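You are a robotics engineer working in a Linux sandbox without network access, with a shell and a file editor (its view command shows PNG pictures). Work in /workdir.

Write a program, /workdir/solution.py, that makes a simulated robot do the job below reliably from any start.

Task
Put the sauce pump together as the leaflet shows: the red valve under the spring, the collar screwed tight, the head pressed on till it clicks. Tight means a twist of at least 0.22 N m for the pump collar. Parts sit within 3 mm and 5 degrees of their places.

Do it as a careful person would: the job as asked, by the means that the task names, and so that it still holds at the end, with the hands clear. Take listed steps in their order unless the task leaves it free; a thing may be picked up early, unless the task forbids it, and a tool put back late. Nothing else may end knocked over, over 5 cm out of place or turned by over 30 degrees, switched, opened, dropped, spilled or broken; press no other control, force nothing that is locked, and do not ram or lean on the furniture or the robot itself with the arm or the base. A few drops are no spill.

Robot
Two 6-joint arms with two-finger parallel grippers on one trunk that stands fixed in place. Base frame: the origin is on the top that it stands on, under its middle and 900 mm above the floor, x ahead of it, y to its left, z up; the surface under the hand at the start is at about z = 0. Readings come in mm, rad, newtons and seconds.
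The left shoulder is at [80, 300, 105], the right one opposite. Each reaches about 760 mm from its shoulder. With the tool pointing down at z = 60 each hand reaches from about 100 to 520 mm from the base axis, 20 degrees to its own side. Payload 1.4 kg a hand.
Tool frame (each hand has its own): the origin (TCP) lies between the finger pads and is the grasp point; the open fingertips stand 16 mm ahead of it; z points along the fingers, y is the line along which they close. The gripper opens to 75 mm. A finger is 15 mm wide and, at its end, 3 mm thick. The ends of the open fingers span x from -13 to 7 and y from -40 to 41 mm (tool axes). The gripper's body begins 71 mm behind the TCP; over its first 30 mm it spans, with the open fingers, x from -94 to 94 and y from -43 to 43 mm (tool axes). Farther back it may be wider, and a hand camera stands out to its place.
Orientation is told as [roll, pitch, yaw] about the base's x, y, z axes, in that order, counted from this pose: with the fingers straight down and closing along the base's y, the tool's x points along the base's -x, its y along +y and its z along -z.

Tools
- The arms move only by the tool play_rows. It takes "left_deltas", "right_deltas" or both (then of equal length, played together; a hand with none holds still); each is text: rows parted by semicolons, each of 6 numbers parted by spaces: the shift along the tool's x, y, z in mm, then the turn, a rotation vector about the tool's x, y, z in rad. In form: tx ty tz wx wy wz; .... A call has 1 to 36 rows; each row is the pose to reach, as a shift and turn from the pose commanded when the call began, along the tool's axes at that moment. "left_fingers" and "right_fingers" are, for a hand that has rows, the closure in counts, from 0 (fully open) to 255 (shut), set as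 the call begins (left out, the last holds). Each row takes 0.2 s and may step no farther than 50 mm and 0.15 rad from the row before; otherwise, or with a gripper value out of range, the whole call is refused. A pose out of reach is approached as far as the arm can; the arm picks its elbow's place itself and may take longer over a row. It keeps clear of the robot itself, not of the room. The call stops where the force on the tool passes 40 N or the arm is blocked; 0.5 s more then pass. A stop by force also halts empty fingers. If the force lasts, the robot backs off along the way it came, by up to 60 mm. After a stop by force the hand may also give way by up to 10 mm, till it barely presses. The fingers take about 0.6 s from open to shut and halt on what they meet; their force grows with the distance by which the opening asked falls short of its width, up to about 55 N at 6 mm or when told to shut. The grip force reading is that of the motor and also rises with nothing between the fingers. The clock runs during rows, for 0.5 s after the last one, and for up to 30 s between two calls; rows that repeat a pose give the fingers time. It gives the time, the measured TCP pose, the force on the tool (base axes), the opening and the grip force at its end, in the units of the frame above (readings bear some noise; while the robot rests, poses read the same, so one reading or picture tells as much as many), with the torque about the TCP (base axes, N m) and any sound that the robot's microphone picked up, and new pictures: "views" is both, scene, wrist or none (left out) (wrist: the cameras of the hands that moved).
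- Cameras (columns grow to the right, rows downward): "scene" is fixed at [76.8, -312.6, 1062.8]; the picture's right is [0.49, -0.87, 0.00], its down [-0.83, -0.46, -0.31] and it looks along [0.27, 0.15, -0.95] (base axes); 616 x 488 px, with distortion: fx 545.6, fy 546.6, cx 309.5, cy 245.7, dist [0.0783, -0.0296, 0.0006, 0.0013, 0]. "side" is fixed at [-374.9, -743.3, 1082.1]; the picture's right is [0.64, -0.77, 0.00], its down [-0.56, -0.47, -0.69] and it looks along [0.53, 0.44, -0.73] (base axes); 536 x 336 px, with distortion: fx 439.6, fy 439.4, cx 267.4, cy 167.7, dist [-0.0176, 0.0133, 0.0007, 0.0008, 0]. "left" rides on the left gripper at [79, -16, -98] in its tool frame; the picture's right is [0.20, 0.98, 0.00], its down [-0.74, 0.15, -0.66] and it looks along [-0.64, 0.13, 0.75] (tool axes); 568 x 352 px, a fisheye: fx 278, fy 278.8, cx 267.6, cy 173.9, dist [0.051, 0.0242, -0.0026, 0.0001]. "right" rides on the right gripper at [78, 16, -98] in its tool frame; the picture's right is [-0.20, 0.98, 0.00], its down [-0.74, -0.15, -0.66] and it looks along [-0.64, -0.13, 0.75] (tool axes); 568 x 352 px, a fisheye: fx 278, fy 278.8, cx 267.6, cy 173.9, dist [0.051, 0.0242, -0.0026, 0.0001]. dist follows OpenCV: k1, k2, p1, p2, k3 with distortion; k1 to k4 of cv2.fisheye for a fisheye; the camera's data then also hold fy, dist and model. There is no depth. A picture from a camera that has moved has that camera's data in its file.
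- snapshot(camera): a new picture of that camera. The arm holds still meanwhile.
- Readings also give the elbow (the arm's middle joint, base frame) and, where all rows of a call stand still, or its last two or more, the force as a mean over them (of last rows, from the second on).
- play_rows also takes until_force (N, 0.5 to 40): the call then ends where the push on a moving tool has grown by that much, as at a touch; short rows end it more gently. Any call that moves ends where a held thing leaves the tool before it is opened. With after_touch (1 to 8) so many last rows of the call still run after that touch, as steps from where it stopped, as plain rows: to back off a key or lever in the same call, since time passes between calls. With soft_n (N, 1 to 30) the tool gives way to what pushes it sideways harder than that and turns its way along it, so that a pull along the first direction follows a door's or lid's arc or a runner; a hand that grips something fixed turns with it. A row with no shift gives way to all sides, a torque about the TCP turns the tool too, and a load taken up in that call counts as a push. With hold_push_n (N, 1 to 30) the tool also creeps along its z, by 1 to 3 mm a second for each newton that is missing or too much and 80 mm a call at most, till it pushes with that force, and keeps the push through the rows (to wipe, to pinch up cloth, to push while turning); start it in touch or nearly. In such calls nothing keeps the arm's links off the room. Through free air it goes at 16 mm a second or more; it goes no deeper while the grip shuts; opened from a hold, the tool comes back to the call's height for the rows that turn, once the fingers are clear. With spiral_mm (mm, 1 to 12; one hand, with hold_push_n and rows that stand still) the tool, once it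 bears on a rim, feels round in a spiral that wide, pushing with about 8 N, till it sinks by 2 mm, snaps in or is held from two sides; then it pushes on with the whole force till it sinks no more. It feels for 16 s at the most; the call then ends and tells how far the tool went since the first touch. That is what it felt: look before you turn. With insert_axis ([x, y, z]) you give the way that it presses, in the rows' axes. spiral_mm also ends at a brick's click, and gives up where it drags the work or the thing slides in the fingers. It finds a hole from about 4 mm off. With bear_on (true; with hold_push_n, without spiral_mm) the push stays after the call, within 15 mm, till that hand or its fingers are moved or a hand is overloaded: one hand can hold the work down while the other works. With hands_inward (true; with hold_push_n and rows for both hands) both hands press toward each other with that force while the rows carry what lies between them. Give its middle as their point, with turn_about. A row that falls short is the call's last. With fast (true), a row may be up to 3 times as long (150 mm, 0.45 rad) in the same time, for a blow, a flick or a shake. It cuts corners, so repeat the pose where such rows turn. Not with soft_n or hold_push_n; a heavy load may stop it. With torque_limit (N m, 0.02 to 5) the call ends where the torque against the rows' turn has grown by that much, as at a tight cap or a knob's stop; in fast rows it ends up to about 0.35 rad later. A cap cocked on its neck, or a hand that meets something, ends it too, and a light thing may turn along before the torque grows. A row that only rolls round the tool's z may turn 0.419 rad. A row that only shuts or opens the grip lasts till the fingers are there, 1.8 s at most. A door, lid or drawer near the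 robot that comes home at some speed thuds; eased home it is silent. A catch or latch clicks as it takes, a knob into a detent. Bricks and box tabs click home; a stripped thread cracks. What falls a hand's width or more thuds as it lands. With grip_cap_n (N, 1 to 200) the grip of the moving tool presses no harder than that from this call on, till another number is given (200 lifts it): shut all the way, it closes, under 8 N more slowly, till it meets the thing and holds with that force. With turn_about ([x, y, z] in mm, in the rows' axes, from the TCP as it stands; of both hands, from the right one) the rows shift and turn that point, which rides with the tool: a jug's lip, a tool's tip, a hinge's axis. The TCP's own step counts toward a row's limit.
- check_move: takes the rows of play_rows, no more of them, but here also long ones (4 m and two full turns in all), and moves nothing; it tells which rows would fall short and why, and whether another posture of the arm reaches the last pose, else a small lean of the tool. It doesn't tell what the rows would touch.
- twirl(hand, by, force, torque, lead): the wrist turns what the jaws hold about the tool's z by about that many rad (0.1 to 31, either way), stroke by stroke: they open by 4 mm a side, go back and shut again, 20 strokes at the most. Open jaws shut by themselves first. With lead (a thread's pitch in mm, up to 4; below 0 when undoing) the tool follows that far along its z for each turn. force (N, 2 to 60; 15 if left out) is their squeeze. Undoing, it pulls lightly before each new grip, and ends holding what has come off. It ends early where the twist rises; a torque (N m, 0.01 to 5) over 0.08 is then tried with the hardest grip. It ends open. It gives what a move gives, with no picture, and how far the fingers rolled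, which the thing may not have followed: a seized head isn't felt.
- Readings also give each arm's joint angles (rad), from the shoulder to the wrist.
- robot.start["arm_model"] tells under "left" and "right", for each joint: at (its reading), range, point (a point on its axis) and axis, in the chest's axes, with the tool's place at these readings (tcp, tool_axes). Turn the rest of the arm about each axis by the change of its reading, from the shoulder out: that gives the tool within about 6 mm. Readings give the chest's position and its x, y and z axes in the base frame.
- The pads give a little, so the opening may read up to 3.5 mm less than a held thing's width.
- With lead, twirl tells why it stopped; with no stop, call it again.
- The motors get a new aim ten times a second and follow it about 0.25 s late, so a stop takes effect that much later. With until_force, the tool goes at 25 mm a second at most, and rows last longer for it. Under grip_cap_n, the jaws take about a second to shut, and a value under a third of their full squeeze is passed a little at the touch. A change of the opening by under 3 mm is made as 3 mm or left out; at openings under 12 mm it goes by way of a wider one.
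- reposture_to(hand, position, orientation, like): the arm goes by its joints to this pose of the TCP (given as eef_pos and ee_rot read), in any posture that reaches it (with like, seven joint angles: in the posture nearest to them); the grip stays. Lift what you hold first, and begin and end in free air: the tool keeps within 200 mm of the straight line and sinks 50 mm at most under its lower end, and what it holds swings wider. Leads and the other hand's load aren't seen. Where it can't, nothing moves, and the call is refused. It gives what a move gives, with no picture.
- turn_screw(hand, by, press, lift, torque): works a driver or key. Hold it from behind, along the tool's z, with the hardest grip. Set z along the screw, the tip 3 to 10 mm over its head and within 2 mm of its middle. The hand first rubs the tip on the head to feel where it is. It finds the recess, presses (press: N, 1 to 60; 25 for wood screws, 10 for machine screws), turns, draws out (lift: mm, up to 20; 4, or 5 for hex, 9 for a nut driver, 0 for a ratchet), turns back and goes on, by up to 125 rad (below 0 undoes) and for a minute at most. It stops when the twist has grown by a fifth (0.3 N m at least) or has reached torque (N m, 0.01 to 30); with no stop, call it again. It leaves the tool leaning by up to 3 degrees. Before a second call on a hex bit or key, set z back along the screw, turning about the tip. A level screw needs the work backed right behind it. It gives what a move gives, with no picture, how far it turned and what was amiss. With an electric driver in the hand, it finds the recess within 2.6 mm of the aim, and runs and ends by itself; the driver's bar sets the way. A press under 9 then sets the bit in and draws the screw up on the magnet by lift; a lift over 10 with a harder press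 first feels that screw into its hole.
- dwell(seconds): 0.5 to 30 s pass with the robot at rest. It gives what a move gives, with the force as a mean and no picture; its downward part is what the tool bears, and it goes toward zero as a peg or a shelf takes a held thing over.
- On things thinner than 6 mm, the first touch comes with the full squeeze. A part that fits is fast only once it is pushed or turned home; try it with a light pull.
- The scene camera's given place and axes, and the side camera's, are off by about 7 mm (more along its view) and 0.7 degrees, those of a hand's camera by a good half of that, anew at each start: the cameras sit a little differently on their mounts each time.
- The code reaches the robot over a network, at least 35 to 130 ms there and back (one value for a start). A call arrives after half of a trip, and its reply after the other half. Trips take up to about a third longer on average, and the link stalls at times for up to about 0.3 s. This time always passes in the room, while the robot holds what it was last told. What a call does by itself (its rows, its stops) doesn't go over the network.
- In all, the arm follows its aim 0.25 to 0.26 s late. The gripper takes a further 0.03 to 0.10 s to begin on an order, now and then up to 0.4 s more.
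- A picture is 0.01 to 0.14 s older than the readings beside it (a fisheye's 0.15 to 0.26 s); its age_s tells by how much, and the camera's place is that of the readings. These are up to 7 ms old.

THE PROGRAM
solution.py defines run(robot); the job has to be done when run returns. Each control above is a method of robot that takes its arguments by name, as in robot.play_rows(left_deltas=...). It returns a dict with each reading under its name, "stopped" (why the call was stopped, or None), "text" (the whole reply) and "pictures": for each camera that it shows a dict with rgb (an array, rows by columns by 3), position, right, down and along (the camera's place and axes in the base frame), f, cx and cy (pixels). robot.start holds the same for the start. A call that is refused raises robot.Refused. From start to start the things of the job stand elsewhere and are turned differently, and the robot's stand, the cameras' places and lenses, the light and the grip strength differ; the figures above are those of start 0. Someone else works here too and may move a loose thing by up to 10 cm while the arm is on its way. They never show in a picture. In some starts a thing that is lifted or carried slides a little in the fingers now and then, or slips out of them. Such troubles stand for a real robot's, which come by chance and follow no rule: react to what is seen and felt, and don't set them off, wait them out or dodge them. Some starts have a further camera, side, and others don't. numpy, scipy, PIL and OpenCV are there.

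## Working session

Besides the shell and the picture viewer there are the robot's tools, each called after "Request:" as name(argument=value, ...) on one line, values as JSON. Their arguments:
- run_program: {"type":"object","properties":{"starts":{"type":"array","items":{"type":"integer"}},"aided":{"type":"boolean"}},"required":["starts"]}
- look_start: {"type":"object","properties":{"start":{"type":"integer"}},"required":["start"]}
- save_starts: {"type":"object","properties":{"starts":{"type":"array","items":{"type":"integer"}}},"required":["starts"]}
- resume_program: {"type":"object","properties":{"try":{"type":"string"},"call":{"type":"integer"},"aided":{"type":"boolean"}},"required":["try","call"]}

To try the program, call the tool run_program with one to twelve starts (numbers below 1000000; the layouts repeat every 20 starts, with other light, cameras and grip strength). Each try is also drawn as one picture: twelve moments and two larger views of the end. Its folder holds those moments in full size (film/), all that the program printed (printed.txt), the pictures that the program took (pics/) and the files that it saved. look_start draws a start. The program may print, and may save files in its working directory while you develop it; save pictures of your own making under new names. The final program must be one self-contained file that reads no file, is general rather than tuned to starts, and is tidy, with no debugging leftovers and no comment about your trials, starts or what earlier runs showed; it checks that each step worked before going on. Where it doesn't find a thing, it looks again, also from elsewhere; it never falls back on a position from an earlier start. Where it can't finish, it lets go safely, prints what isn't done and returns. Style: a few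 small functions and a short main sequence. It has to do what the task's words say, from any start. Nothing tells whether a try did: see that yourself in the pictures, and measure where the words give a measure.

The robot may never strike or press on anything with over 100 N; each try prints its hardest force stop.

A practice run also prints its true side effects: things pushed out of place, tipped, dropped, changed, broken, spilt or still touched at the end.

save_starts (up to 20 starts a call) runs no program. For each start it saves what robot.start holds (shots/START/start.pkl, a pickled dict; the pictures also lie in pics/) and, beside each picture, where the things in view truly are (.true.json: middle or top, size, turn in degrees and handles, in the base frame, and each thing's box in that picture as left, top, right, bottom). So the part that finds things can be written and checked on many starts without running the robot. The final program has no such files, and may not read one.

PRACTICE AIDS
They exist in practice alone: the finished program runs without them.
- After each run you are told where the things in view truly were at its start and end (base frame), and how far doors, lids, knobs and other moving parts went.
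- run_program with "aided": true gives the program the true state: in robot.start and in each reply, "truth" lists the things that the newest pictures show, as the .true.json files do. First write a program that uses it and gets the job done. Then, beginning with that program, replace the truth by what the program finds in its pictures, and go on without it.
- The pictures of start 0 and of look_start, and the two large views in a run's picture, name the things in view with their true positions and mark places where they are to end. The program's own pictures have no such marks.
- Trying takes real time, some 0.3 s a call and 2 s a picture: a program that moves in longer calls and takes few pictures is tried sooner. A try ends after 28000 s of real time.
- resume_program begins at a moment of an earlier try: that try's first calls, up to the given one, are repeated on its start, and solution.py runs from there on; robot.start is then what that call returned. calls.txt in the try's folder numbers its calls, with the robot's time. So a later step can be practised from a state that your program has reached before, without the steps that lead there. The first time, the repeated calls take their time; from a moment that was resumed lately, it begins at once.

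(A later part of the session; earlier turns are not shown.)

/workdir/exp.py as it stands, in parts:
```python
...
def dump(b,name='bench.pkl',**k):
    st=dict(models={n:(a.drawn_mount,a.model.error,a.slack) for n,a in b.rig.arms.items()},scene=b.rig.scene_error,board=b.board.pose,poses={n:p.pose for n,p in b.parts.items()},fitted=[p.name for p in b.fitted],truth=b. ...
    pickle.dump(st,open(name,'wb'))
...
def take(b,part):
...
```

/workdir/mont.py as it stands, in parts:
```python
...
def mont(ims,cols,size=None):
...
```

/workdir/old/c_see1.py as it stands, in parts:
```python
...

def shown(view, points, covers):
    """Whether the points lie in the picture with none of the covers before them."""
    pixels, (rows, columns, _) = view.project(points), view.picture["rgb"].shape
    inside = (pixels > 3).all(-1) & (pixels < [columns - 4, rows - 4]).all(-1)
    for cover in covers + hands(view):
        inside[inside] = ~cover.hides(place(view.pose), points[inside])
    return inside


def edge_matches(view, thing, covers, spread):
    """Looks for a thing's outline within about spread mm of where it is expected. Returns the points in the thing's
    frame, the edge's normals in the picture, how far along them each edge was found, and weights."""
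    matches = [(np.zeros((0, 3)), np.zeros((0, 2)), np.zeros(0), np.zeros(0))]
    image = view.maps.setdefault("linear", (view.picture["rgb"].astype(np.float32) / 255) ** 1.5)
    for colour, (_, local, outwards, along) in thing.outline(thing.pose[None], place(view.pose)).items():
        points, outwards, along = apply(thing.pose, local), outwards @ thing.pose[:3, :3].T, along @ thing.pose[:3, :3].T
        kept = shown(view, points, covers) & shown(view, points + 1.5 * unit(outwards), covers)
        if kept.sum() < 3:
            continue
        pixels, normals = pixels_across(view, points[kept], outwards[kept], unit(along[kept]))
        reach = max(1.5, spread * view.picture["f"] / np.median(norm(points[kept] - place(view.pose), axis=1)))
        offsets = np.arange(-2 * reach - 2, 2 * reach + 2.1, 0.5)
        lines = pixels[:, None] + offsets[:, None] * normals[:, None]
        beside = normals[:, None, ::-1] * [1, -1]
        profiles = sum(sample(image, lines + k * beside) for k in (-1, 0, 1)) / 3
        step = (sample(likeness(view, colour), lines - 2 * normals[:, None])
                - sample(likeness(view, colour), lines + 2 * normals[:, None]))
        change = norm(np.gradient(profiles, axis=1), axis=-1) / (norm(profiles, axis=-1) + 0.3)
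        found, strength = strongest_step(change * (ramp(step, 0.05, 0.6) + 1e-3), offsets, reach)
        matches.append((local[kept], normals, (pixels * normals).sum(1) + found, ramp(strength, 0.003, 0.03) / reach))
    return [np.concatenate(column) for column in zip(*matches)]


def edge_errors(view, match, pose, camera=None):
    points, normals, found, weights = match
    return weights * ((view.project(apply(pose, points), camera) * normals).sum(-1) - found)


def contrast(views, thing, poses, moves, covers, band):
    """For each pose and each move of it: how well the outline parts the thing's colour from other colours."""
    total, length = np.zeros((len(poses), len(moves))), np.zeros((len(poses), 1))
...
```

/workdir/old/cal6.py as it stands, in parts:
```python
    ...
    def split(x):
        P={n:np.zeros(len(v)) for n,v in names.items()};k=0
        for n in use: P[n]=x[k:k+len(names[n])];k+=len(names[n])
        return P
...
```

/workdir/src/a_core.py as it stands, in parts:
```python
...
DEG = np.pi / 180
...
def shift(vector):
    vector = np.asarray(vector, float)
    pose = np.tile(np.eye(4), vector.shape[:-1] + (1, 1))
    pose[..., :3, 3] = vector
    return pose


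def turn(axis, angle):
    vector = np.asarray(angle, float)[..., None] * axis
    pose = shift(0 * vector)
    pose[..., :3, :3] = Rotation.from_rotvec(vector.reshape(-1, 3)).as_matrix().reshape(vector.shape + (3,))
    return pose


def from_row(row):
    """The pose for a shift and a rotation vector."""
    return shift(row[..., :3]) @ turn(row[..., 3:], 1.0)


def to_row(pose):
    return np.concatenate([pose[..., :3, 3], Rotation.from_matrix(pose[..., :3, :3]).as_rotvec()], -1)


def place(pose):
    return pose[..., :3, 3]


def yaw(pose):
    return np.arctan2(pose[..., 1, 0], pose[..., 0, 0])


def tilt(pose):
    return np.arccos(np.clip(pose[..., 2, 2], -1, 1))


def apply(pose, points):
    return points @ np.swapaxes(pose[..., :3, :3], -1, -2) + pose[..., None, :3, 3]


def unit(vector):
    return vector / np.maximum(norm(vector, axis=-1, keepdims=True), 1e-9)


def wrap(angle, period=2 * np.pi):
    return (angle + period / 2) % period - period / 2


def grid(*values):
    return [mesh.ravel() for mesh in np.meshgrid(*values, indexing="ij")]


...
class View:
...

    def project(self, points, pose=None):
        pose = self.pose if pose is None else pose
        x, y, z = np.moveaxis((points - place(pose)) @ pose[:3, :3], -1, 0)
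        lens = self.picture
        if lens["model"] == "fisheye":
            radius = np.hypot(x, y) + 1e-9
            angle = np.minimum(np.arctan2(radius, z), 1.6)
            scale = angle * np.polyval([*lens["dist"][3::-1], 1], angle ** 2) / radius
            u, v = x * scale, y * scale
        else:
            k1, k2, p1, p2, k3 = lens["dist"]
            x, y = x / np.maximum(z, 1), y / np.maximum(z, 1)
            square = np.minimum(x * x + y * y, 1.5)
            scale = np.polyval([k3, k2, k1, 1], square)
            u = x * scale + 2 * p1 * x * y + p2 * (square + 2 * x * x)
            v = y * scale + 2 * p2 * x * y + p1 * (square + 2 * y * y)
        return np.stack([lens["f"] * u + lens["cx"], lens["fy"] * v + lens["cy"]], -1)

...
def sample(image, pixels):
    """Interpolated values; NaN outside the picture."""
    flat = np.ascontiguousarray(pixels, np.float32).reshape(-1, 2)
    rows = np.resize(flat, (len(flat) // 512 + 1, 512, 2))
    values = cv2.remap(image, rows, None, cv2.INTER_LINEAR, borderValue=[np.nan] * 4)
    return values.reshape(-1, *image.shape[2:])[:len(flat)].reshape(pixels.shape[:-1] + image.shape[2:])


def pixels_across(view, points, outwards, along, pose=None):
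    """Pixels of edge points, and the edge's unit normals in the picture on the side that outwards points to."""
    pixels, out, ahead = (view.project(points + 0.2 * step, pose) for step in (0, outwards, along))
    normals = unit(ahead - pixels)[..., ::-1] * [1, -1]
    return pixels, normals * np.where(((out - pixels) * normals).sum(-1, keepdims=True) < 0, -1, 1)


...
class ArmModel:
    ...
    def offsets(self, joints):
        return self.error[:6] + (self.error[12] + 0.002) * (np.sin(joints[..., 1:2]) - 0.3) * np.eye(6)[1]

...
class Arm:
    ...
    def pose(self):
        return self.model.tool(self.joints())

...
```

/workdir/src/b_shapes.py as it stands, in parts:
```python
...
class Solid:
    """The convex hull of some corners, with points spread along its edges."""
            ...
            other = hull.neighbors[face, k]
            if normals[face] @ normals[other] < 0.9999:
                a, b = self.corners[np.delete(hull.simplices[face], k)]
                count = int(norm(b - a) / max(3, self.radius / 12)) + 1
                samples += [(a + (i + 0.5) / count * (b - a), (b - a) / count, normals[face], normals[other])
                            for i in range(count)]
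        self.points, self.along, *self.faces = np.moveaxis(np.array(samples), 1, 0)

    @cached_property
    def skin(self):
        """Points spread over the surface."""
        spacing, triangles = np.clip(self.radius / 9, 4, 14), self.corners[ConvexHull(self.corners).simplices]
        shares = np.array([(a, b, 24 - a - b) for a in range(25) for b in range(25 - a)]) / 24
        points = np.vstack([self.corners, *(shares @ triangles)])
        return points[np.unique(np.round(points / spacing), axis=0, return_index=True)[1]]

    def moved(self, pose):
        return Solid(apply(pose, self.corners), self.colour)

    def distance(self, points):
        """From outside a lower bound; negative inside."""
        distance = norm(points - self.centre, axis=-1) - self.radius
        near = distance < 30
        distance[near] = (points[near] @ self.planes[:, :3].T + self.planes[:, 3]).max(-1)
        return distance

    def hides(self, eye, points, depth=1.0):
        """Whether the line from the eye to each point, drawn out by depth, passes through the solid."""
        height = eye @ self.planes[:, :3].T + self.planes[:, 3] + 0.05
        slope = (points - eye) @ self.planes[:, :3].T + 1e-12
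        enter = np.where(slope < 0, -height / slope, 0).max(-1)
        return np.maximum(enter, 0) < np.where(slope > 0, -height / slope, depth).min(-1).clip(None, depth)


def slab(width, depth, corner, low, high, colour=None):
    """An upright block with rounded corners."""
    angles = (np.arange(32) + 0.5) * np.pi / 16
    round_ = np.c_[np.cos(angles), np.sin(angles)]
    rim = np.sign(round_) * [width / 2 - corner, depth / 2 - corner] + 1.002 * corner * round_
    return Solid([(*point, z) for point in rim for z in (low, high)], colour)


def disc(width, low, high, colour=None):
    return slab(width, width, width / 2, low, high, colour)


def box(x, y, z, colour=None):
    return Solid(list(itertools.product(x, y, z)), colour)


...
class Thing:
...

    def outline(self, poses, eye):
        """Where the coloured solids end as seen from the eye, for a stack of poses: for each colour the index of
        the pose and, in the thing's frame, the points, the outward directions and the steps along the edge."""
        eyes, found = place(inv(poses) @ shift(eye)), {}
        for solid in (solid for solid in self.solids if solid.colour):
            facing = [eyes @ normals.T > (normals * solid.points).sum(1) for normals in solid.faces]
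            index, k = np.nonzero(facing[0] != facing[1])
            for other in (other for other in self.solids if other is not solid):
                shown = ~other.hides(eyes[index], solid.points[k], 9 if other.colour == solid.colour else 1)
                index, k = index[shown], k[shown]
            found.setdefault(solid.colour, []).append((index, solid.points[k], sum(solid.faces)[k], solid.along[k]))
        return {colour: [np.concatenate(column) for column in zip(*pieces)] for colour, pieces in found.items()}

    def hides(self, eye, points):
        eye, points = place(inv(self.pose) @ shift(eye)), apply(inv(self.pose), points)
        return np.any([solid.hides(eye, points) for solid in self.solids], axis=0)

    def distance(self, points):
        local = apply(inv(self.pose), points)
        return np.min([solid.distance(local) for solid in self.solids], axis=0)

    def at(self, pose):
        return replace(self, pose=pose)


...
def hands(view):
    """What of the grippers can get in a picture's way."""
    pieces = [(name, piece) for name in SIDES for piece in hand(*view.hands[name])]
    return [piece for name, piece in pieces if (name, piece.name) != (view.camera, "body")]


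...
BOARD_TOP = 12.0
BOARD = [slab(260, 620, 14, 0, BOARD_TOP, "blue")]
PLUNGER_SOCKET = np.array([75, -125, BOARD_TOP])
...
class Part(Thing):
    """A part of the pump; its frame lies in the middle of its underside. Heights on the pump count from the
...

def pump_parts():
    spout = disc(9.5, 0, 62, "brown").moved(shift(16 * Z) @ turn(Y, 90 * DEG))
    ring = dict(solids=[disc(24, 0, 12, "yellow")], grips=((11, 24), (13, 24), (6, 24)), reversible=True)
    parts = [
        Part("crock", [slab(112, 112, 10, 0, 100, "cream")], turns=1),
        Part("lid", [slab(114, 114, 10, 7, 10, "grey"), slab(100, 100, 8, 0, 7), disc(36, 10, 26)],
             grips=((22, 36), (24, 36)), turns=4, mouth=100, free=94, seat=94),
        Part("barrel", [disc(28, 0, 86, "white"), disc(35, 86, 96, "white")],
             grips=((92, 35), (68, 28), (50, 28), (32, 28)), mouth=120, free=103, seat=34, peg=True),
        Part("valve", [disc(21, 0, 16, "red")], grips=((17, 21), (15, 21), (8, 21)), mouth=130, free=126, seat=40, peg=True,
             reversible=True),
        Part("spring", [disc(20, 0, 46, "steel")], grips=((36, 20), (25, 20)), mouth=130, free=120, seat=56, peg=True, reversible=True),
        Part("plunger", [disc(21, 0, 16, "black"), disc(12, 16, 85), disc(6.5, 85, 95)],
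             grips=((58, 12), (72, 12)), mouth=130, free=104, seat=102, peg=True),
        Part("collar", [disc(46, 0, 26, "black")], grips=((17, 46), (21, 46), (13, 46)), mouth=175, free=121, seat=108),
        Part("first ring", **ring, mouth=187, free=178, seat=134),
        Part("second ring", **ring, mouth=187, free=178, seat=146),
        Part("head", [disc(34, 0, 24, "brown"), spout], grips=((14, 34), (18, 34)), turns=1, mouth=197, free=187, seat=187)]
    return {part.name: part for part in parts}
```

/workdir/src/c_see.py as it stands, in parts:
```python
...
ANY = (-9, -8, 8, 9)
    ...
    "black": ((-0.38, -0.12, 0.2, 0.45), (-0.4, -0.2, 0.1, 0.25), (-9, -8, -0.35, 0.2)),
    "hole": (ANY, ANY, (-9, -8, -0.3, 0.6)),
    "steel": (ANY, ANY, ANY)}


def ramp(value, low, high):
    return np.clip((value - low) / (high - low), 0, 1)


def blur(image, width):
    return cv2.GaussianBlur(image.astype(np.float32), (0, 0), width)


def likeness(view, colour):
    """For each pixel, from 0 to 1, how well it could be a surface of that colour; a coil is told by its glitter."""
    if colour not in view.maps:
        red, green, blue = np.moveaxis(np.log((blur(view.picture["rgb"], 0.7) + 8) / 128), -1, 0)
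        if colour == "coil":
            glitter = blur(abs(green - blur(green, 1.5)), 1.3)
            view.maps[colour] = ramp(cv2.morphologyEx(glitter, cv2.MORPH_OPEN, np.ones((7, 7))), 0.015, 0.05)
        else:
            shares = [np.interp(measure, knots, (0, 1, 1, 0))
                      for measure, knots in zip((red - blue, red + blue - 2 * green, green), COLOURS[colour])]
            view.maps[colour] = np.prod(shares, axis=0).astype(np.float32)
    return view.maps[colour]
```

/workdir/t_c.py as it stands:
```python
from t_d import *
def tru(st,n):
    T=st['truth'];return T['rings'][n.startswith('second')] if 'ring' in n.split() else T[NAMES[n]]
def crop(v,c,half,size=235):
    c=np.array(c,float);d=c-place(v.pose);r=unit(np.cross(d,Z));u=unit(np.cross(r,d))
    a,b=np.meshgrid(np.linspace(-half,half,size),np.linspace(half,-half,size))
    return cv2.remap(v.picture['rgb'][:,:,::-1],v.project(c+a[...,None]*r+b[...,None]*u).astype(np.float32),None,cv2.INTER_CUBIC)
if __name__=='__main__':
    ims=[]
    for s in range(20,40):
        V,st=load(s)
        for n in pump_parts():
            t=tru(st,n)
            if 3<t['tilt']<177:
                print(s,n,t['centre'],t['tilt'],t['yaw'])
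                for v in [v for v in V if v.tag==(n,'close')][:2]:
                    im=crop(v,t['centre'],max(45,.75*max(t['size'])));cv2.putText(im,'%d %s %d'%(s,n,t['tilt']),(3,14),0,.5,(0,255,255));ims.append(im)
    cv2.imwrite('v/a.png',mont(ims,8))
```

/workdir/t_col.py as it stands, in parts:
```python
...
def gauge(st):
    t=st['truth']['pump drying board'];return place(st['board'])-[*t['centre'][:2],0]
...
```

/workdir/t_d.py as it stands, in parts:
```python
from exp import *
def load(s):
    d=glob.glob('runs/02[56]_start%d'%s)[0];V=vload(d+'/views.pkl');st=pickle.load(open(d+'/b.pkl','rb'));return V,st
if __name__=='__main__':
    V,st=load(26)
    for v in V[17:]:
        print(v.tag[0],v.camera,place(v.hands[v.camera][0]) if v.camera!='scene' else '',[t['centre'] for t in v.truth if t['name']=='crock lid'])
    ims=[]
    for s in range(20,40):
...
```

View /workdir/v/a.png

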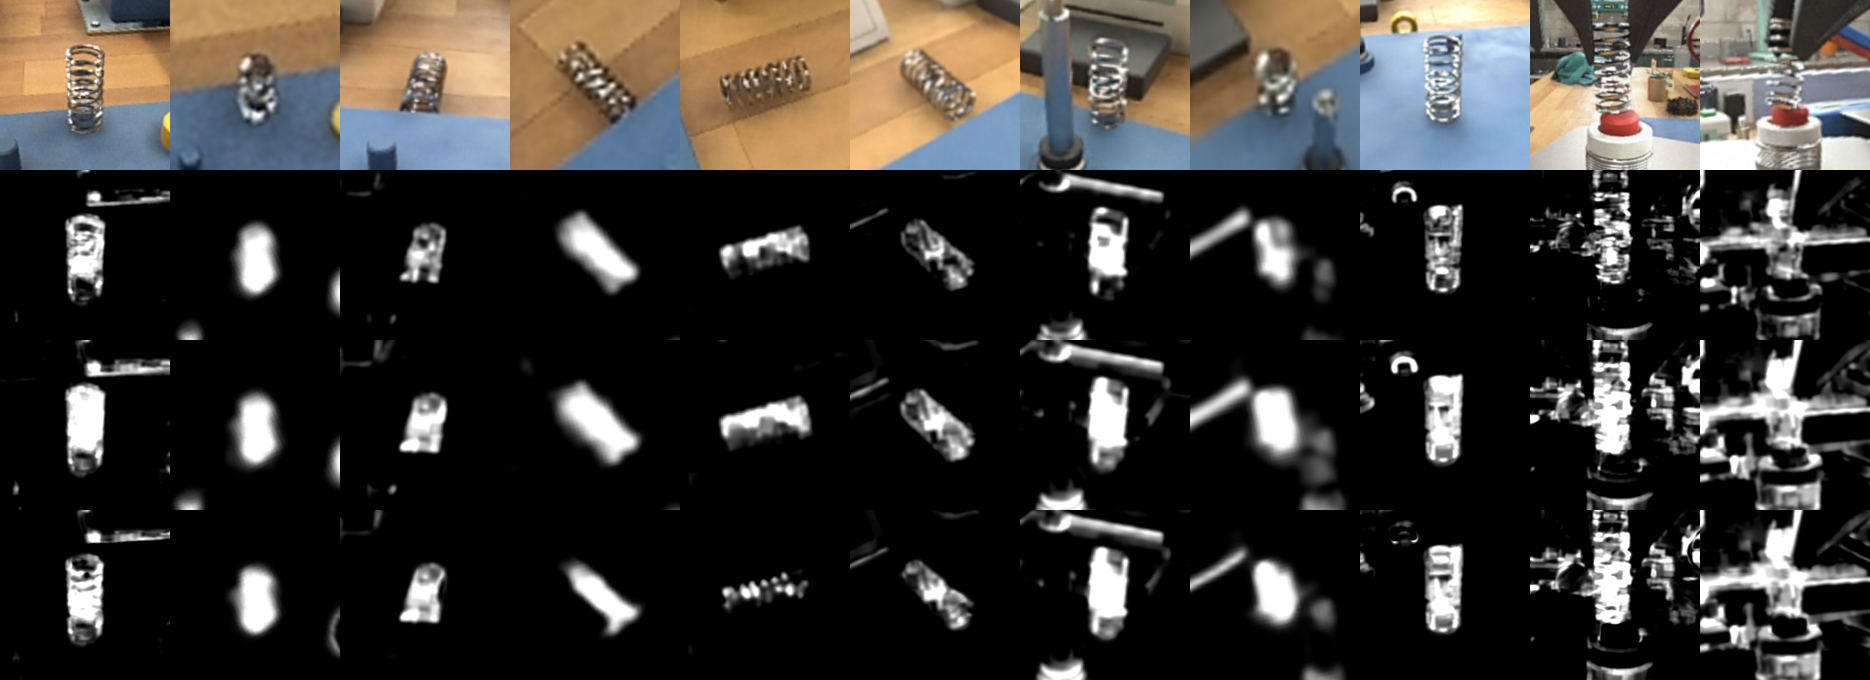

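```bash
cd /workdir; python - <<'E'
import re
s=open('src/c_see.py').read()
s=s.replace('''            glitter = blur(abs(green - blur(green, 1.5)), 1.3)
            view.maps[colour] = ramp(cv2.morphologyEx(glitter, cv2.MORPH_OPEN, np.ones((7, 7))), 0.015, 0.05)
''','''            grey = blur(np.sqrt(view.picture["rgb"].mean(2) / 255), 0.5)
            closed, opened = (cv2.morphologyEx(grey, kind, np.ones((7, 7))) for kind in (cv2.MORPH_CLOSE, cv2.MORPH_OPEN))
            view.maps[colour] = ramp(blur(closed - opened, 1), 0.03, 0.2)
''')
s+='''

def shown(view, points, covers):
    """Whether the points lie in the picture with none of the covers before them."""
    pixels, (rows, columns, _) = view.project(points), view.picture["rgb"].shape
    inside = (pixels > 3).all(-1) & (pixels < [columns - 4, rows - 4]).all(-1)
    for cover in covers + hands(view):
        inside[inside] = ~cover.hides(place(view.pose), points[inside])
    return inside


@dataclass
class Edges:
    """Points of a thing's outline in one picture: their places in the thing's frame, their pixels and outward normals,
    the length of outline that each stands for, and from 0 to 1 how much the picture looks like that edge at OFFSETS."""
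    local: np.ndarray
    pixels: np.ndarray
    normals: np.ndarray
    lengths: np.ndarray
    signs: np.ndarray

    def moves(self, view, pose, camera=None):
        """By how many pixels each point moves outwards when the thing takes this pose."""
        return ((view.project(apply(pose, self.local), camera) - self.pixels) * self.normals).sum(-1)


def edge_signs(view, colour, pixels, normals, offsets):
    lines, beside = pixels[:, None] + offsets[:, None] * normals[:, None], normals[:, None, ::-1] * [1, -1]
    inside, outside = (sample(likeness(view, colour), lines + k * normals[:, None]) for k in (-2, 2))
    if colour in ("coil", "hole"):
        image, gate = likeness(view, colour)[..., None] if colour == "coil" else None, ramp(inside - outside, 0, 0.6)
    if colour != "coil":
        image = view.maps.setdefault("linear", (view.picture["rgb"].astype(np.float32) / 255) ** 1.5)
    if colour not in ("coil", "hole"):
        gate = inside * (1 - 0.6 * outside)
    profiles = sum(sample(image, lines + k * beside) for k in (-1, 0, 1)).reshape(*inside.shape, -1) / 3
    change = norm(np.gradient(profiles, 0.5, axis=1), axis=-1) / (norm(profiles, axis=-1) + 0.3)
    crest = cv2.dilate(np.nan_to_num(change), np.ones((1, 7)))
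    return np.nan_to_num(gate * (change / (crest + 1e-6)) ** 2 * crest / (crest + 0.025))


def find_edges(view, thing, covers, offsets):
    found = [(np.zeros((0, 3)), np.zeros((0, 2)), np.zeros((0, 2)), np.zeros(0), np.zeros((0, len(offsets))))]
    for colour, local, outwards, along in thing.outline(place(view.pose)):
        points, outwards, along = apply(thing.pose, local), outwards @ thing.pose[:3, :3].T, along @ thing.pose[:3, :3].T
        kept = shown(view, points, covers) & shown(view, points + 1.5 * unit(outwards), covers)
        if kept.any():
            pixels, normals = pixels_across(view, points[kept], outwards[kept], unit(along[kept]))
            lengths = norm(view.project((points + along)[kept]) - pixels, axis=1)
            found.append((local[kept], pixels, normals, lengths, edge_signs(view, colour, pixels, normals, offsets)))
    return Edges(*map(np.concatenate, zip(*found)))


def fit(views, thing, freedoms, covers, scales=(1, 0.3)):
    """The pose near the thing's own in which its outline best lies on edges in the pictures, and what share of it does.

    Each freedom is a row of shift and turn, in the thing's frame, by about which the pose may be off."""
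    random, best = np.random.default_rng(0), np.zeros(len(freedoms))
    for scale in scales:
        poses = thing.pose @ from_row((best + 0.01 * np.eye(len(best) + 1, len(best), -1)) @ freedoms)
        nearest = min(norm(place(view.pose) - place(poses[0])) / view.picture["f"] for view in views)
        spread = max(norm(to_row(from_row(freedoms))[:, :3], axis=1).max(), 40 * abs(freedoms[:, 3:]).max())
        count = int(np.clip(5 * scale * spread / nearest, 10, 160))
        edges = [find_edges(view, thing.at(poses[0]), covers, np.arange(-count, count + 1) / 2) for view in views]
        slopes = 200 * np.hstack([edge.moves(view, poses[1:]) for edge, view in zip(edges, views)]).astype(np.float32)
        lengths, signs = np.hstack([edge.lengths for edge in edges]), np.vstack([edge.signs for edge in edges])
        if lengths.sum() < 20:
            return poses[0], 0.0
        steps, middles = np.zeros((1, len(best))), np.arange(len(signs)) * signs.shape[1] + count + 0.5
        for noise in scale * 0.55 ** np.arange(7):
            width = 0.25 * noise * np.median(norm(slopes, axis=0))
            soft = cv2.GaussianBlur(cv2.dilate(signs, np.ones((1, 2 * int(width) + 1))), (0, 1), width + 0.3)
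            tries = steps[random.integers(len(steps), size=500)] + noise * random.normal(size=(500, len(best)))
            tries = np.vstack([steps, tries])
            totals = soft.take((middles + np.clip(tries.astype(np.float32) @ slopes, -count, count)).astype(int)) @ lengths
            order = np.argsort(1.5 * ((best + tries) ** 2).sum(1) - totals)[:15]
            steps = tries[order]
        best = best + steps[0]
    return thing.pose @ from_row(best @ freedoms), totals[order[0]] / (lengths.sum() + 30)


def freedoms(shifts, turns, pivot=(0, 0, 0)):
    """Shifts along and turns in degrees about a thing's axes, the turns being about the pivot."""
    rows = np.diag([*shifts, *np.array(turns) * DEG])
    rows[3:, :3] = np.cross(pivot, rows[3:, 3:])
    return rows[rows.any(1)]
'''
open('src/c_see.py','w').write(s)
s=open('src/b_shapes.py').read()
a=s.index('    def outline(self');b=s.index('    def hides(self, eye, points):\n        eye, points = place')
s=s[:a]+'''    def outline(self, eye):
        """Where each coloured solid ends as seen from the eye: its colour and, in the thing's frame, the points,
        the outward directions and the steps along the edge."""
        eye = place(inv(self.pose) @ shift(eye))
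        for solid in (solid for solid in self.solids if solid.colour):
            facing = [((eye - solid.points) * normals).sum(1) > 0 for normals in solid.faces]
            rim = np.nonzero(facing[0] != facing[1])[0]
            for other in (other for other in self.solids if other is not solid):
                rim = rim[~other.hides(eye, solid.points[rim], 9 if other.colour == solid.colour else 1)]
            yield solid.colour, solid.points[rim], sum(solid.faces)[rim], solid.along[rim]

'''+s[b:]
open('src/b_shapes.py','w').write(s)
E
cat > t_e.py <<'E'
from t_c import *
ims=[]
for n,h in(('head',55),('plunger',60),('collar',32),('valve',16),('first ring',18),('barrel',60),('lid',75)):
    L=[]
    for s in range(20,40):
        V,st=load(s);t=tru(st,n)
        for v in V:
            if v.tag==(n,'close') and t['tilt']==0:
                g=cv2.cvtColor(v.picture['rgb'],cv2.COLOR_RGB2GRAY);d=place(v.pose)-t['centre']
                L.append((norm(d)/np.abs(cv2.Laplacian(g,cv2.CV_32F)).mean()**.5+200*abs(unit(d)[2]-.55),crop(v,t['centre'],h,310)))
    L.sort(key=lambda x:x[0]);ims+=[x[1] for x in L[:4 if n in('head','plunger') else 2]]
cv2.imwrite('v/a.png',mont(ims,6))
E
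python t_e.py
```

```text
(no output)
```

View /workdir/v/a.png

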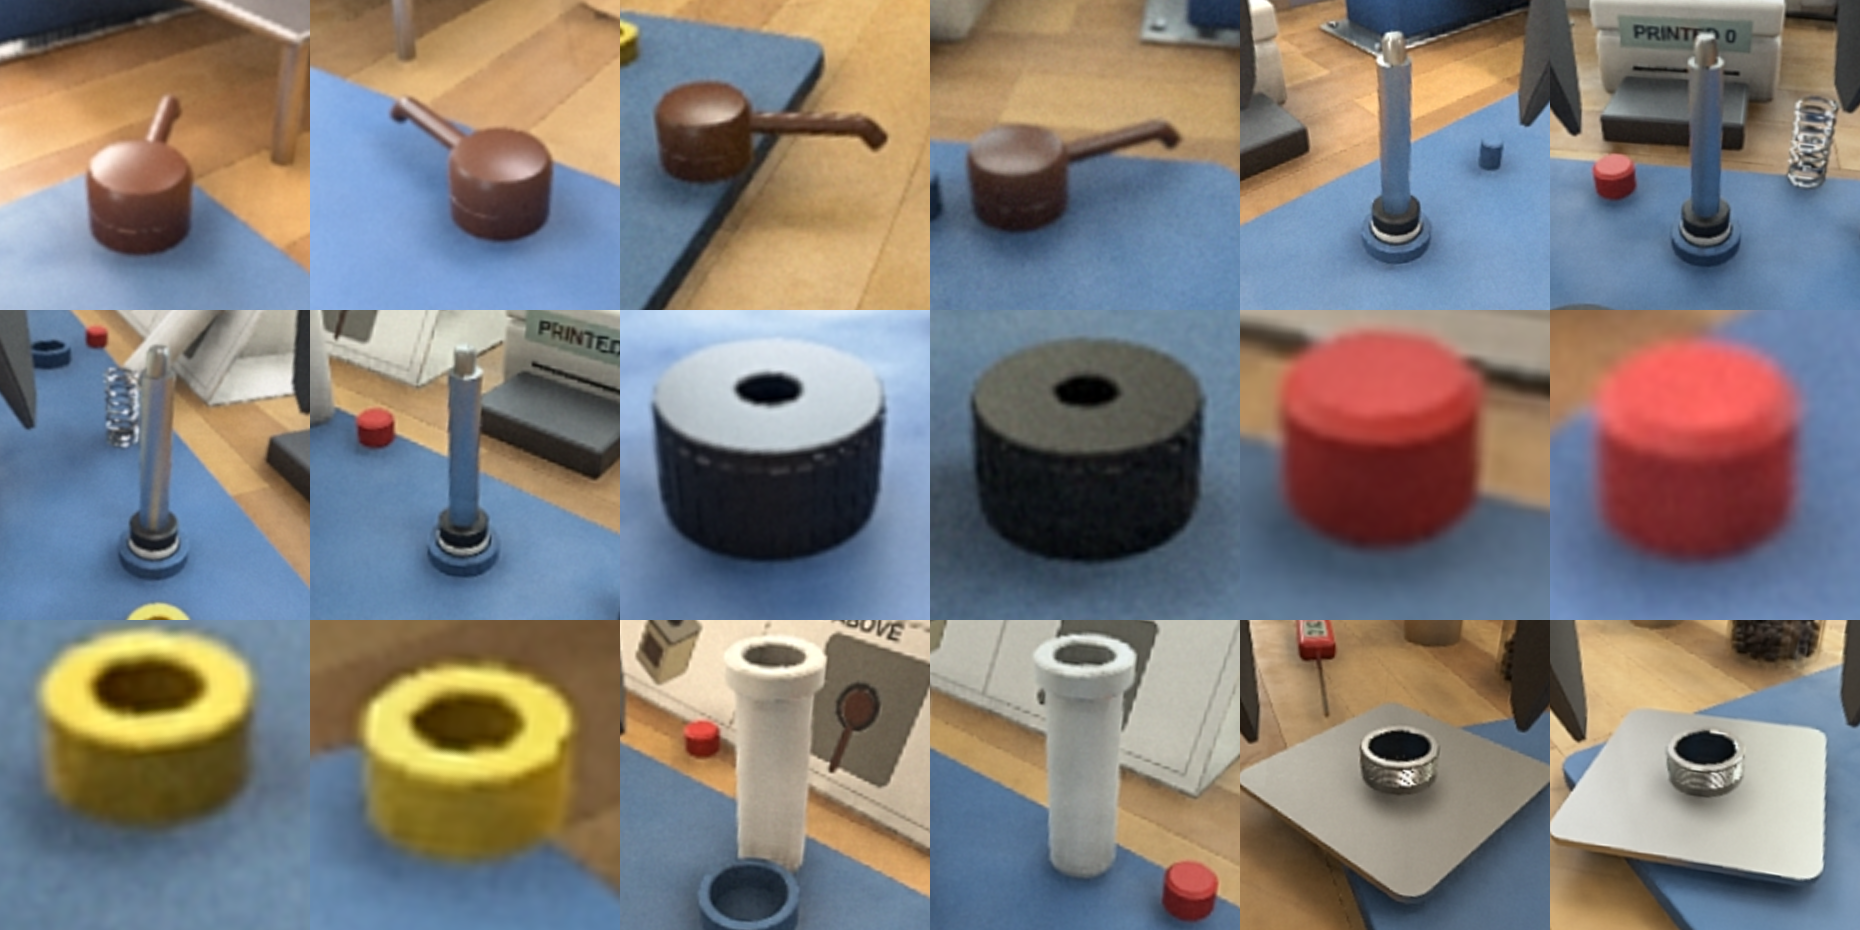

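```bash
cd /workdir; python - <<'E'
s=open('src/b_shapes.py').read()
s=s.replace('''        height = eye @ self.planes[:, :3].T + self.planes[:, 3] + 0.05
        slope = (points - eye) @ self.planes[:, :3].T + 1e-12
        enter = np.where(slope < 0, -height / slope, 0).max(-1)
        return np.maximum(enter, 0) < np.where(slope > 0, -height / slope, depth).min(-1).clip(None, depth)
''','''        lines, middle = points - eye, self.centre - eye
        hidden = (lines @ middle) ** 2 > (lines ** 2).sum(-1) * (middle @ middle - self.radius ** 2)
        if hidden.any():
            slope = lines[hidden] @ self.planes[:, :3].T + 1e-12
            meet = -(eye @ self.planes[:, :3].T + self.planes[:, 3] + 0.05) / slope
            enter, leave = np.where(slope < 0, meet, 0).max(-1), np.where(slope > 0, meet, depth).min(-1)
            hidden[hidden] = np.maximum(enter, 0) < np.minimum(leave, depth)
        return hidden
''')
s=s.replace('''def box(x''','''def lathe(colour, *profile):
    """A round solid from pairs of width and height."""
    return Solid(np.vstack([disc(width, z, z + 1).corners[::2] for width, z in profile]), colour)


def hole(width, height):
    return disc(width, height - 0.05, height + 0.05, "hole")


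def box(x''')
a=s.index('def pump_parts')
s=s[:a]+'''def pump_parts():
    spout = disc(7.5, 15, 58, "brown").moved(shift(16 * Z) @ turn(Y, 90 * DEG))
    ring = dict(solids=[disc(24, 0, 12, "yellow"), hole(13.7, 0), hole(13.7, 12)], grips=((11, 24), (13, 24), (6, 24)), reversible=True)
    parts = [
        Part("crock", [slab(112, 112, 10, 0, 100, "cream")], turns=1),
        Part("lid", [slab(114, 114, 10, 7, 10, "white"), slab(100, 100, 8, 0, 7), disc(36, 10, 26, "steel"), hole(30, 26)],
             grips=((22, 36), (24, 36)), turns=4, mouth=100, free=94, seat=94),
        Part("barrel", [lathe("white", (24, 0), (28, 2), (28, 86)), disc(35, 86, 96, "white"), hole(23.6, 96)],
             grips=((92, 35), (68, 28), (50, 28), (32, 28)), mouth=120, free=103, seat=34, peg=True),
        Part("valve", [lathe("red", (17, 0), (20.5, 1.7), (20.5, 14.3), (17, 16))], grips=((17, 21), (15, 21), (8, 21)), mouth=130, free=126, seat=40, peg=True,
             reversible=True),
        Part("spring", [disc(20, 0, 46, "coil")], grips=((36, 20), (25, 20)), mouth=130, free=120, seat=56, peg=True, reversible=True),
        Part("plunger", [disc(21, 0, 16, "black"), disc(12, 16, 85, "steel"), lathe("steel", (7.7, 85), (7.7, 93), (5, 95))],
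             grips=((58, 12), (72, 12)), mouth=130, free=104, seat=102, peg=True),
        Part("collar", [disc(46, 0, 26, "black"), hole(14, 26)], grips=((17, 46), (21, 46), (13, 46)), mouth=175, free=121, seat=108),
        Part("first ring", **ring, mouth=187, free=178, seat=134),
        Part("second ring", **ring, mouth=187, free=178, seat=146),
        Part("head", [lathe("brown", (34, 0), (34, 21), (29, 24)), spout], grips=((14, 34), (18, 34)), turns=1, mouth=197, free=187, seat=187)]
    return {part.name: part for part in parts}
'''
open('src/b_shapes.py','w').write(s)
s=open('src/c_see.py').read()
s=s.replace('"hole": (ANY, ANY, (-9, -8, -0.3, 0.6))','"hole": (ANY, ANY, (-9, -8, -2.5, 0.8))')
a=s.index('    if colour in ("coil", "hole"):');b=s.index('    profiles = sum(')
s=s[:a]+'''    gate = ramp(inside - outside, 0, STEPS[colour]) if colour in STEPS else inside * (1 - 0.6 * outside)
    image = likeness(view, colour) if colour == "coil" else view.linear
'''+s[b:]
s=s.replace('''    "steel": (ANY, ANY, ANY)}
''','''    "steel": (ANY, ANY, ANY)}
STEPS = {"coil": 0.6, "hole": 0.12}  # these are told by a fall of their likeness across the edge
''')
s+='''

def resting(part, pose, board):
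    """The pose, raised or lowered until the part just lies on the board or the top."""
    points = apply(pose, np.vstack([solid.skin for solid in part.solids]))
    floor = BOARD_TOP * (board.distance(points * [1, 1, 0] + 6 * Z) < 0)
    return shift((floor - points[:, 2]).max() * Z) @ pose


def likely_places(views, part, board, covers):
    """Where over the board and beside it the pictures agree on the part's colour, the best first."""
    body, step = part.solids[0], 4
    size = np.ptp(body.corners, axis=0)
    flat = apply(board.pose, np.transpose(grid(np.arange(-220, 200, step), np.arange(-400, 400, step), [0])))
    votes = []
    for height in (BOARD_TOP + body.centre[2], size.min() / 2):
        points = flat + height * Z
        seen = np.array([shown(view, points, covers) / norm(points - place(view.pose), axis=1) for view in views])
        likes = np.nan_to_num([sample(likeness(view, body.colour), view.project(points)) for view in views])
        votes.append(((seen * likes).sum(0) / (seen.sum(0) + 0.002)).reshape(-1, 200))
    votes = blur(np.max(votes, axis=0), size[0] / 5 / step) - blur(np.max(votes, axis=0), size[0] / step)
    peaks = (votes == cv2.dilate(votes, np.ones((int(size[0] / step) | 1,) * 2))).ravel()
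    for cover in covers:
        peaks[peaks] = cover.distance(flat[peaks] + (BOARD_TOP + 7) * Z) > 4
    order = np.argsort(-votes.ravel()[peaks])
    return flat[peaks][order], votes.ravel()[peaks][order]


def best_views(views, point, covers, count):
    seeing = [view for view in views if shown(view, point[None], covers)[0]]
    return sorted(seeing, key=lambda view: norm(place(view.pose) - point) / view.picture["f"])[:count]


def ways_to_lie(part):
    """Turns that a part may be found in, in groups, the usual first."""
    around = np.arange(12) * 30 * DEG
    spins = around[:3] if part.name in ("crock", "lid") else around[:12 // part.turns] if part.turns < 12 else around[:1]
    yield turn(Z, spins)
    if part.turns == 24:
        yield turn(Z, around[:6] if part.reversible else around) @ turn(Y, 75 * DEG if part.name == "barrel" else 90 * DEG)


def find(views, part, board, covers, log=None):
    """The part's pose, and how sure it is."""
    corners = part.solids[0].corners
    middle, size = part.solids[0].centre, np.ptp(corners, axis=0)
    places, votes = likely_places(views, part, board, covers)
    loose = freedoms(np.clip(size / 4, 4, 20) * (1, 1, 1) , (10, 10, 15 * (part.turns < 24)), middle)
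    found = []
    for point, vote in zip(places[:6], votes):
        if vote < 0.3 * votes[0] or any(score > 0.62 for _, score in found):
            break
        near = best_views(views, point + (BOARD_TOP + middle[2]) * Z, covers, 5)
        for turns in ways_to_lie(part):
            for turned in turns:
                if near:
                    start = resting(part, shift(point) @ turned @ shift(-middle), board)
                    found.append(fit(near, part.at(start), loose, covers + [board], (1, 0.4)))
        if log is not None: log.append((point[:2], vote, max([s for _, s in found] + [0])))
    found.sort(key=lambda result: -result[1])
    found = [fit(best_views(views, place(pose @ shift(middle)), covers, 8), part.at(pose), 0.5 * loose, covers + [board]) for pose, _ in found[:3]]
    return max(found, key=lambda result: result[1])
'''
open('src/c_see.py','w').write(s)
s=open('src/a_core.py').read()
s=s.replace('''    def project(self, points''','''    @cached_property
    def linear(self):
        return (self.picture["rgb"].astype(np.float32) / 255) ** 1.5

    def project(self, points''')
open('src/a_core.py','w').write(s)
E
cat > t_f.py <<'E'
from t_col import *
from multiprocessing import Pool
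ORDER=['crock','lid','barrel','collar','head','first ring','second ring','valve','spring']
def pick(V,s):
    C=[v for v in V if v.tag[1]=='close' and not(s==26)];keep=[]
    for v in sorted(C,key=lambda v:-place(v.pose)[2]):
        if all(norm(place(v.pose)-place(k.pose))>130 for k in keep): keep.append(v)
    return V[:17]+keep[:6]
def err(p,pose,t,g):
    h=max(S.corners[:,2].max() for S in p.solids);c=place(pose@shift(h/2*Z+24*X*(p.name=='head')))-g
    tl=tilt(pose)/DEG;tt=t['tilt']
    if p.reversible: tl=min(tl,180-tl);tt=min(tt,180-tt)
    ey=wrap(yaw(pose)/DEG-t['yaw']+90,360 if p.name=='head' else 90) if p.turns<24 else wrap(np.arctan2(pose[1,2],pose[0,2])/DEG-t['yaw']-90,180) if tt>40 else 0
    return c-t['centre'],tl-tt,ey
def one(s):
    V,st=load(s);V=pick(V,s);parts=pump_parts();board=Thing('board',BOARD,st['board']);g=gauge(st);out=[]
    pl=parts['plunger'];pl.pose=board.pose@shift(PLUNGER_SOCKET);covers=[pl];res={}
    for n in ORDER:
        if len(sys.argv)>2 and n not in sys.argv[2].split(',') and n!='crock': continue
        p=parts[n];t0=time.process_time();log=[];p.pose,sc=find(V,p,board,covers,log);covers.append(p)
        e=min((err(p,p.pose,t,g) for t in(st['truth']['rings'] if 'ring' in n.split() else [tru(st,n)])),key=lambda e:norm(e[0]))
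        res[n]=(sc,e,time.process_time()-t0,log,p.pose)
    return s,res
if __name__=='__main__':
    R=dict(Pool(2).map(one,eval(sys.argv[1]),1));pickle.dump(R,open('v/find.pkl','wb'))
    for n in ORDER:
        r=[(s,*R[s][n]) for s in R if n in R[s]]
        if not r: continue
        print(n,'score',np.percentile([x[1] for x in r],[0,50,100]),'err med',np.median([[*abs(x[2][0]),abs(x[2][1]),abs(x[2][2])] for x in r],0),'t %.1f'%np.mean([x[3] for x in r]))
        for s,sc,e,t,log,_ in r:
            if norm(e[0])>5.5 or abs(e[1])>7 or abs(e[2])>7: print('    ',s,'%.2f'%sc,e[0],'%.0f %.0f'%e[1:],[(tuple(map(int,p)),round(float(v),2),round(float(q),2)) for p,v,q in log] if norm(e[0])>15 else '')
E
time python t_f.py 'range(20,40)'
```

```text
multiprocessing.pool.RemoteTraceback: 
"""
Traceback (most recent call last):
  File "/workdir/t_f.py", line 20, in one
    p=parts[n];t0=time.process_time();log=[];p.pose,sc=find(V,p,board,covers,log);covers.append(p)
                                                       ~~~~^^^^^^^^^^^^^^^^^^^^^^
  File "/workdir/src/c_see.py", line 180, in find
    found = [fit(best_views(views, place(pose @ shift(middle)), covers, 8), part.at(pose), 0.5 * loose, covers + [board]) for pose, _ in found[:3]]
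             ~~~^^^^^^^^^^^^^^^^^^^^^^^^^^^^^^^^^^^^^^^^^^^^^^^^^^^^^^^^^^^^^^^^^^^^^^^^^^^^^^^^^^^^^^^^^^^^^^^^^^^^^^^^^
  File "/workdir/src/c_see.py", line 94, in fit
    nearest = min(norm(place(view.pose) - place(poses[0])) / view.picture["f"] for view in views)
ValueError: min() iterable argument is empty
"""

The above exception was the direct cause of the following exception:

Traceback (most recent call last):
  File "/workdir/t_f.py", line 25, in <module>
    R=dict(Pool(2).map(one,eval(sys.argv[1]),1));pickle.dump(R,open('v/find.pkl','wb'))
           ~~~~~~~~~~~^^^^^^^^^^^^^^^^^^^^^^^^^
ValueError: min() iterable argument is empty

real	2m6.481s
user	4m3.583s
sys	0m1.261s
```

```bash
cd /workdir; python - <<'E'
s=open('src/c_see.py').read()
s=s.replace('''    for scale in scales:
        poses =''','''    for scale in scales:
        if not views:
            return thing.pose, 0.0
        poses =''')
open('src/c_see.py','w').write(s)
E
time python t_f.py 'range(20,40)'
```

```text
crock score [0.24 0.35 0.66] err med [1.77 0.79 1.54 0.98 0.5 ] t 1.4
     22 0.32 [-194.94 -261.18   -6.32] 3 17 [((509, 161), 0.45, 0.16), ((481, -370), 0.43, 0.16), ((248, 39), 0.41, 0.3), ((511, 357), 0.37, 0.3), ((507, -66), 0.31, 0.3), ((90, -246), 0.3, 0.31)]
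     24 0.30 [ 217.11 -317.72   43.66] 2 27 [((291, -178), 0.48, 0.37), ((475, -531), 0.45, 0.37), ((519, 108), 0.43, 0.37), ((520, -7), 0.38, 0.37), ((228, 25), 0.35, 0.37), ((517, 220), 0.28, 0.37)]
     32 0.41 [ 85.21 312.95 -83.64] -10 -16 [((529, 85), 0.46, 0.14), ((196, -169), 0.44, 0.31), ((528, -146), 0.44, 0.31), ((467, -470), 0.41, 0.31), ((530, 237), 0.41, 0.31), ((277, 98), 0.28, 0.31)]
     37 0.27 [-49.59 227.85   7.14] 10 -32 [((245, 25), 0.52, 0.21), ((529, 306), 0.32, 0.21), ((497, 110), 0.3, 0.21), ((529, -13), 0.27, 0.21), ((458, -341), 0.26, 0.21), ((157, 269), 0.19, 0.24)]
lid score [0.24 0.48 0.6 ] err med [0.73 0.81 4.04 0.95 0.46] t 2.4
     20 0.42 [2.37 1.61 5.2 ] 1 -0 
     32 0.24 [ 296.81 -288.38  -12.67] 10 27 [((530, 289), 0.47, 0.22), ((528, -170), 0.38, 0.22), ((228, -205), 0.35, 0.22), ((182, 326), 0.27, 0.22), ((333, -33), 0.21, 0.22), ((171, -469), 0.18, 0.22)]
     37 0.24 [ 374.21 -339.42   -9.71] -3 14 [((529, 146), 0.55, 0.16), ((245, 49), 0.46, 0.16), ((530, -77), 0.34, 0.25), ((113, 361), 0.2, 0.25), ((530, -369), 0.19, 0.25), ((237, 217), 0.17, 0.25)]
barrel score [0.   0.47 0.59] err med [1.82 0.69 1.32 0.85 0.  ] t 5.9
     21 0.27 [-143.85 -321.31  -11.34] 84 0 [((271, -5), 0.53, 0.45), ((275, -133), 0.46, 0.45), ((531, -201), 0.41, 0.45), ((407, -45), 0.39, 0.45), ((448, 186), 0.37, 0.45), ((291, -249), 0.37, 0.45)]
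     24 0.42 [ 0.82  1.   -0.71] 1 16 
     28 0.00 [-143.23   27.05   41.51] -87 -0 [((531, -355), 0.48, 0.28), ((258, -228), 0.38, 0.33), ((354, -180), 0.38, 0.38), ((326, -176), 0.37, 0.38), ((290, -168), 0.36, 0.38), ((283, -300), 0.36, 0.38)]
     29 0.46 [ 2.66  0.79 -0.6 ] 1 -30 
     30 0.55 [-220.91  -80.58   35.96] -11 31 [((195, -54), 0.48, 0.32), ((231, -42), 0.46, 0.33), ((272, -161), 0.44, 0.46), ((400, -241), 0.43, 0.46), ((480, -205), 0.4, 0.46), ((167, -62), 0.37, 0.46)]
     36 0.56 [ 1.93  1.34 -1.24] 1 -42 
     37 0.00 [-215.25   85.85  -16.7 ] 75 0 [((445, 161), 0.41, 0.28), ((498, -65), 0.33, 0.28), ((466, -369), 0.3, 0.28), ((249, 245), 0.28, 0.48), ((245, 221), 0.28, 0.55), ((269, 93), 0.25, 0.55)]
collar score [0.23 0.38 0.54] err med [0.86 0.53 2.14 3.39 0.  ] t 4.3
     27 0.27 [333.75 208.25   9.47] 73 0 [((212, -93), 0.66, 0.24), ((543, 119), 0.49, 0.29), ((543, -48), 0.46, 0.29), ((423, 382), 0.28, 0.29), ((227, 210), 0.26, 0.29), ((327, -41), 0.21, 0.29)]
head score [0.27 0.44 0.59] err med [0.95 0.84 1.19 2.94 1.35] t 3.0
     20 0.27 [  2.85 -41.7    2.96] 4 115 [((202, -417), 0.42, 0.27), ((337, 190), 0.22, 0.27), ((448, 77), 0.17, 0.27), ((373, 177), 0.16, 0.27)]
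     30 0.32 [ 0.29 -0.67 -1.19] -3 8 
     31 0.31 [ 2.67 -0.64  4.89] 4 -0 
     36 0.33 [-32.5   25.11  11.88] 4 132 [((452, -493), 0.6, 0.24)]
     39 0.52 [1.11 1.31 0.26] 8 -1 
first ring score [0.41 0.48 0.67] err med [0.84 0.69 1.53 3.86 0.  ] t 1.8
     21 0.54 [0.11 1.16 2.09] 15 0 
     23 0.49 [-0.31  1.68  4.94] 11 0 
     25 0.45 [0.73 0.57 3.1 ] 10 0 
second ring score [0.29 0.43 0.6 ] err med [1.06 0.56 0.98 4.23 0.  ] t 1.3
     21 0.36 [-1.03  2.75  3.03] -12 15 
     24 0.32 [-0.36  1.05  1.12] 11 0 
     26 0.39 [ 1.08 -0.04  0.54] 11 0 
     29 0.36 [ 2.56  0.14 -1.35] -11 4 
     30 0.44 [1.23 0.16 0.45] 8 0 
     34 0.37 [2.16 0.83 4.27] -8 5 
     36 0.46 [1.55 0.83 0.46] 7 0 
valve score [0.45 0.67 0.76] err med [0.7  0.43 1.06 2.69 0.  ] t 1.1
     20 0.62 [ 0.75  0.02 -0.22] 12 0 
     25 0.62 [1.63 1.28 1.05] 7 0 
spring score [0.35 0.56 0.7 ] err med [1.21 0.72 1.29 1.93 0.  ] t 2.0
     26 0.35 [-21.61 135.29 -21.05] 86 0 [((304, -467), 0.41, 0.22), ((392, -287), 0.35, 0.22), ((215, -159), 0.3, 0.39), ((244, -323), 0.3, 0.39), ((215, -199), 0.29, 0.39), ((511, -234), 0.28, 0.39)]
     34 0.59 [ -21.32 -101.29  -28.91] 10 0 [((469, -300), 0.45, 0.55), ((442, -392), 0.43, 0.55), ((421, -16), 0.34, 0.55), ((225, -120), 0.31, 0.55), ((386, -340), 0.3, 0.55), ((405, -252), 0.29, 0.55)]
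     36 0.61 [184.41 226.52 -31.24] 8 0 [((415, -213), 0.47, 0.47), ((381, -346), 0.38, 0.47), ((235, -464), 0.36, 0.47), ((504, -504), 0.36, 0.47), ((199, -233), 0.35, 0.47), ((389, -118), 0.32, 0.47)]
real	4m4.701s
user	7m43.810s
sys	0m1.527s
```

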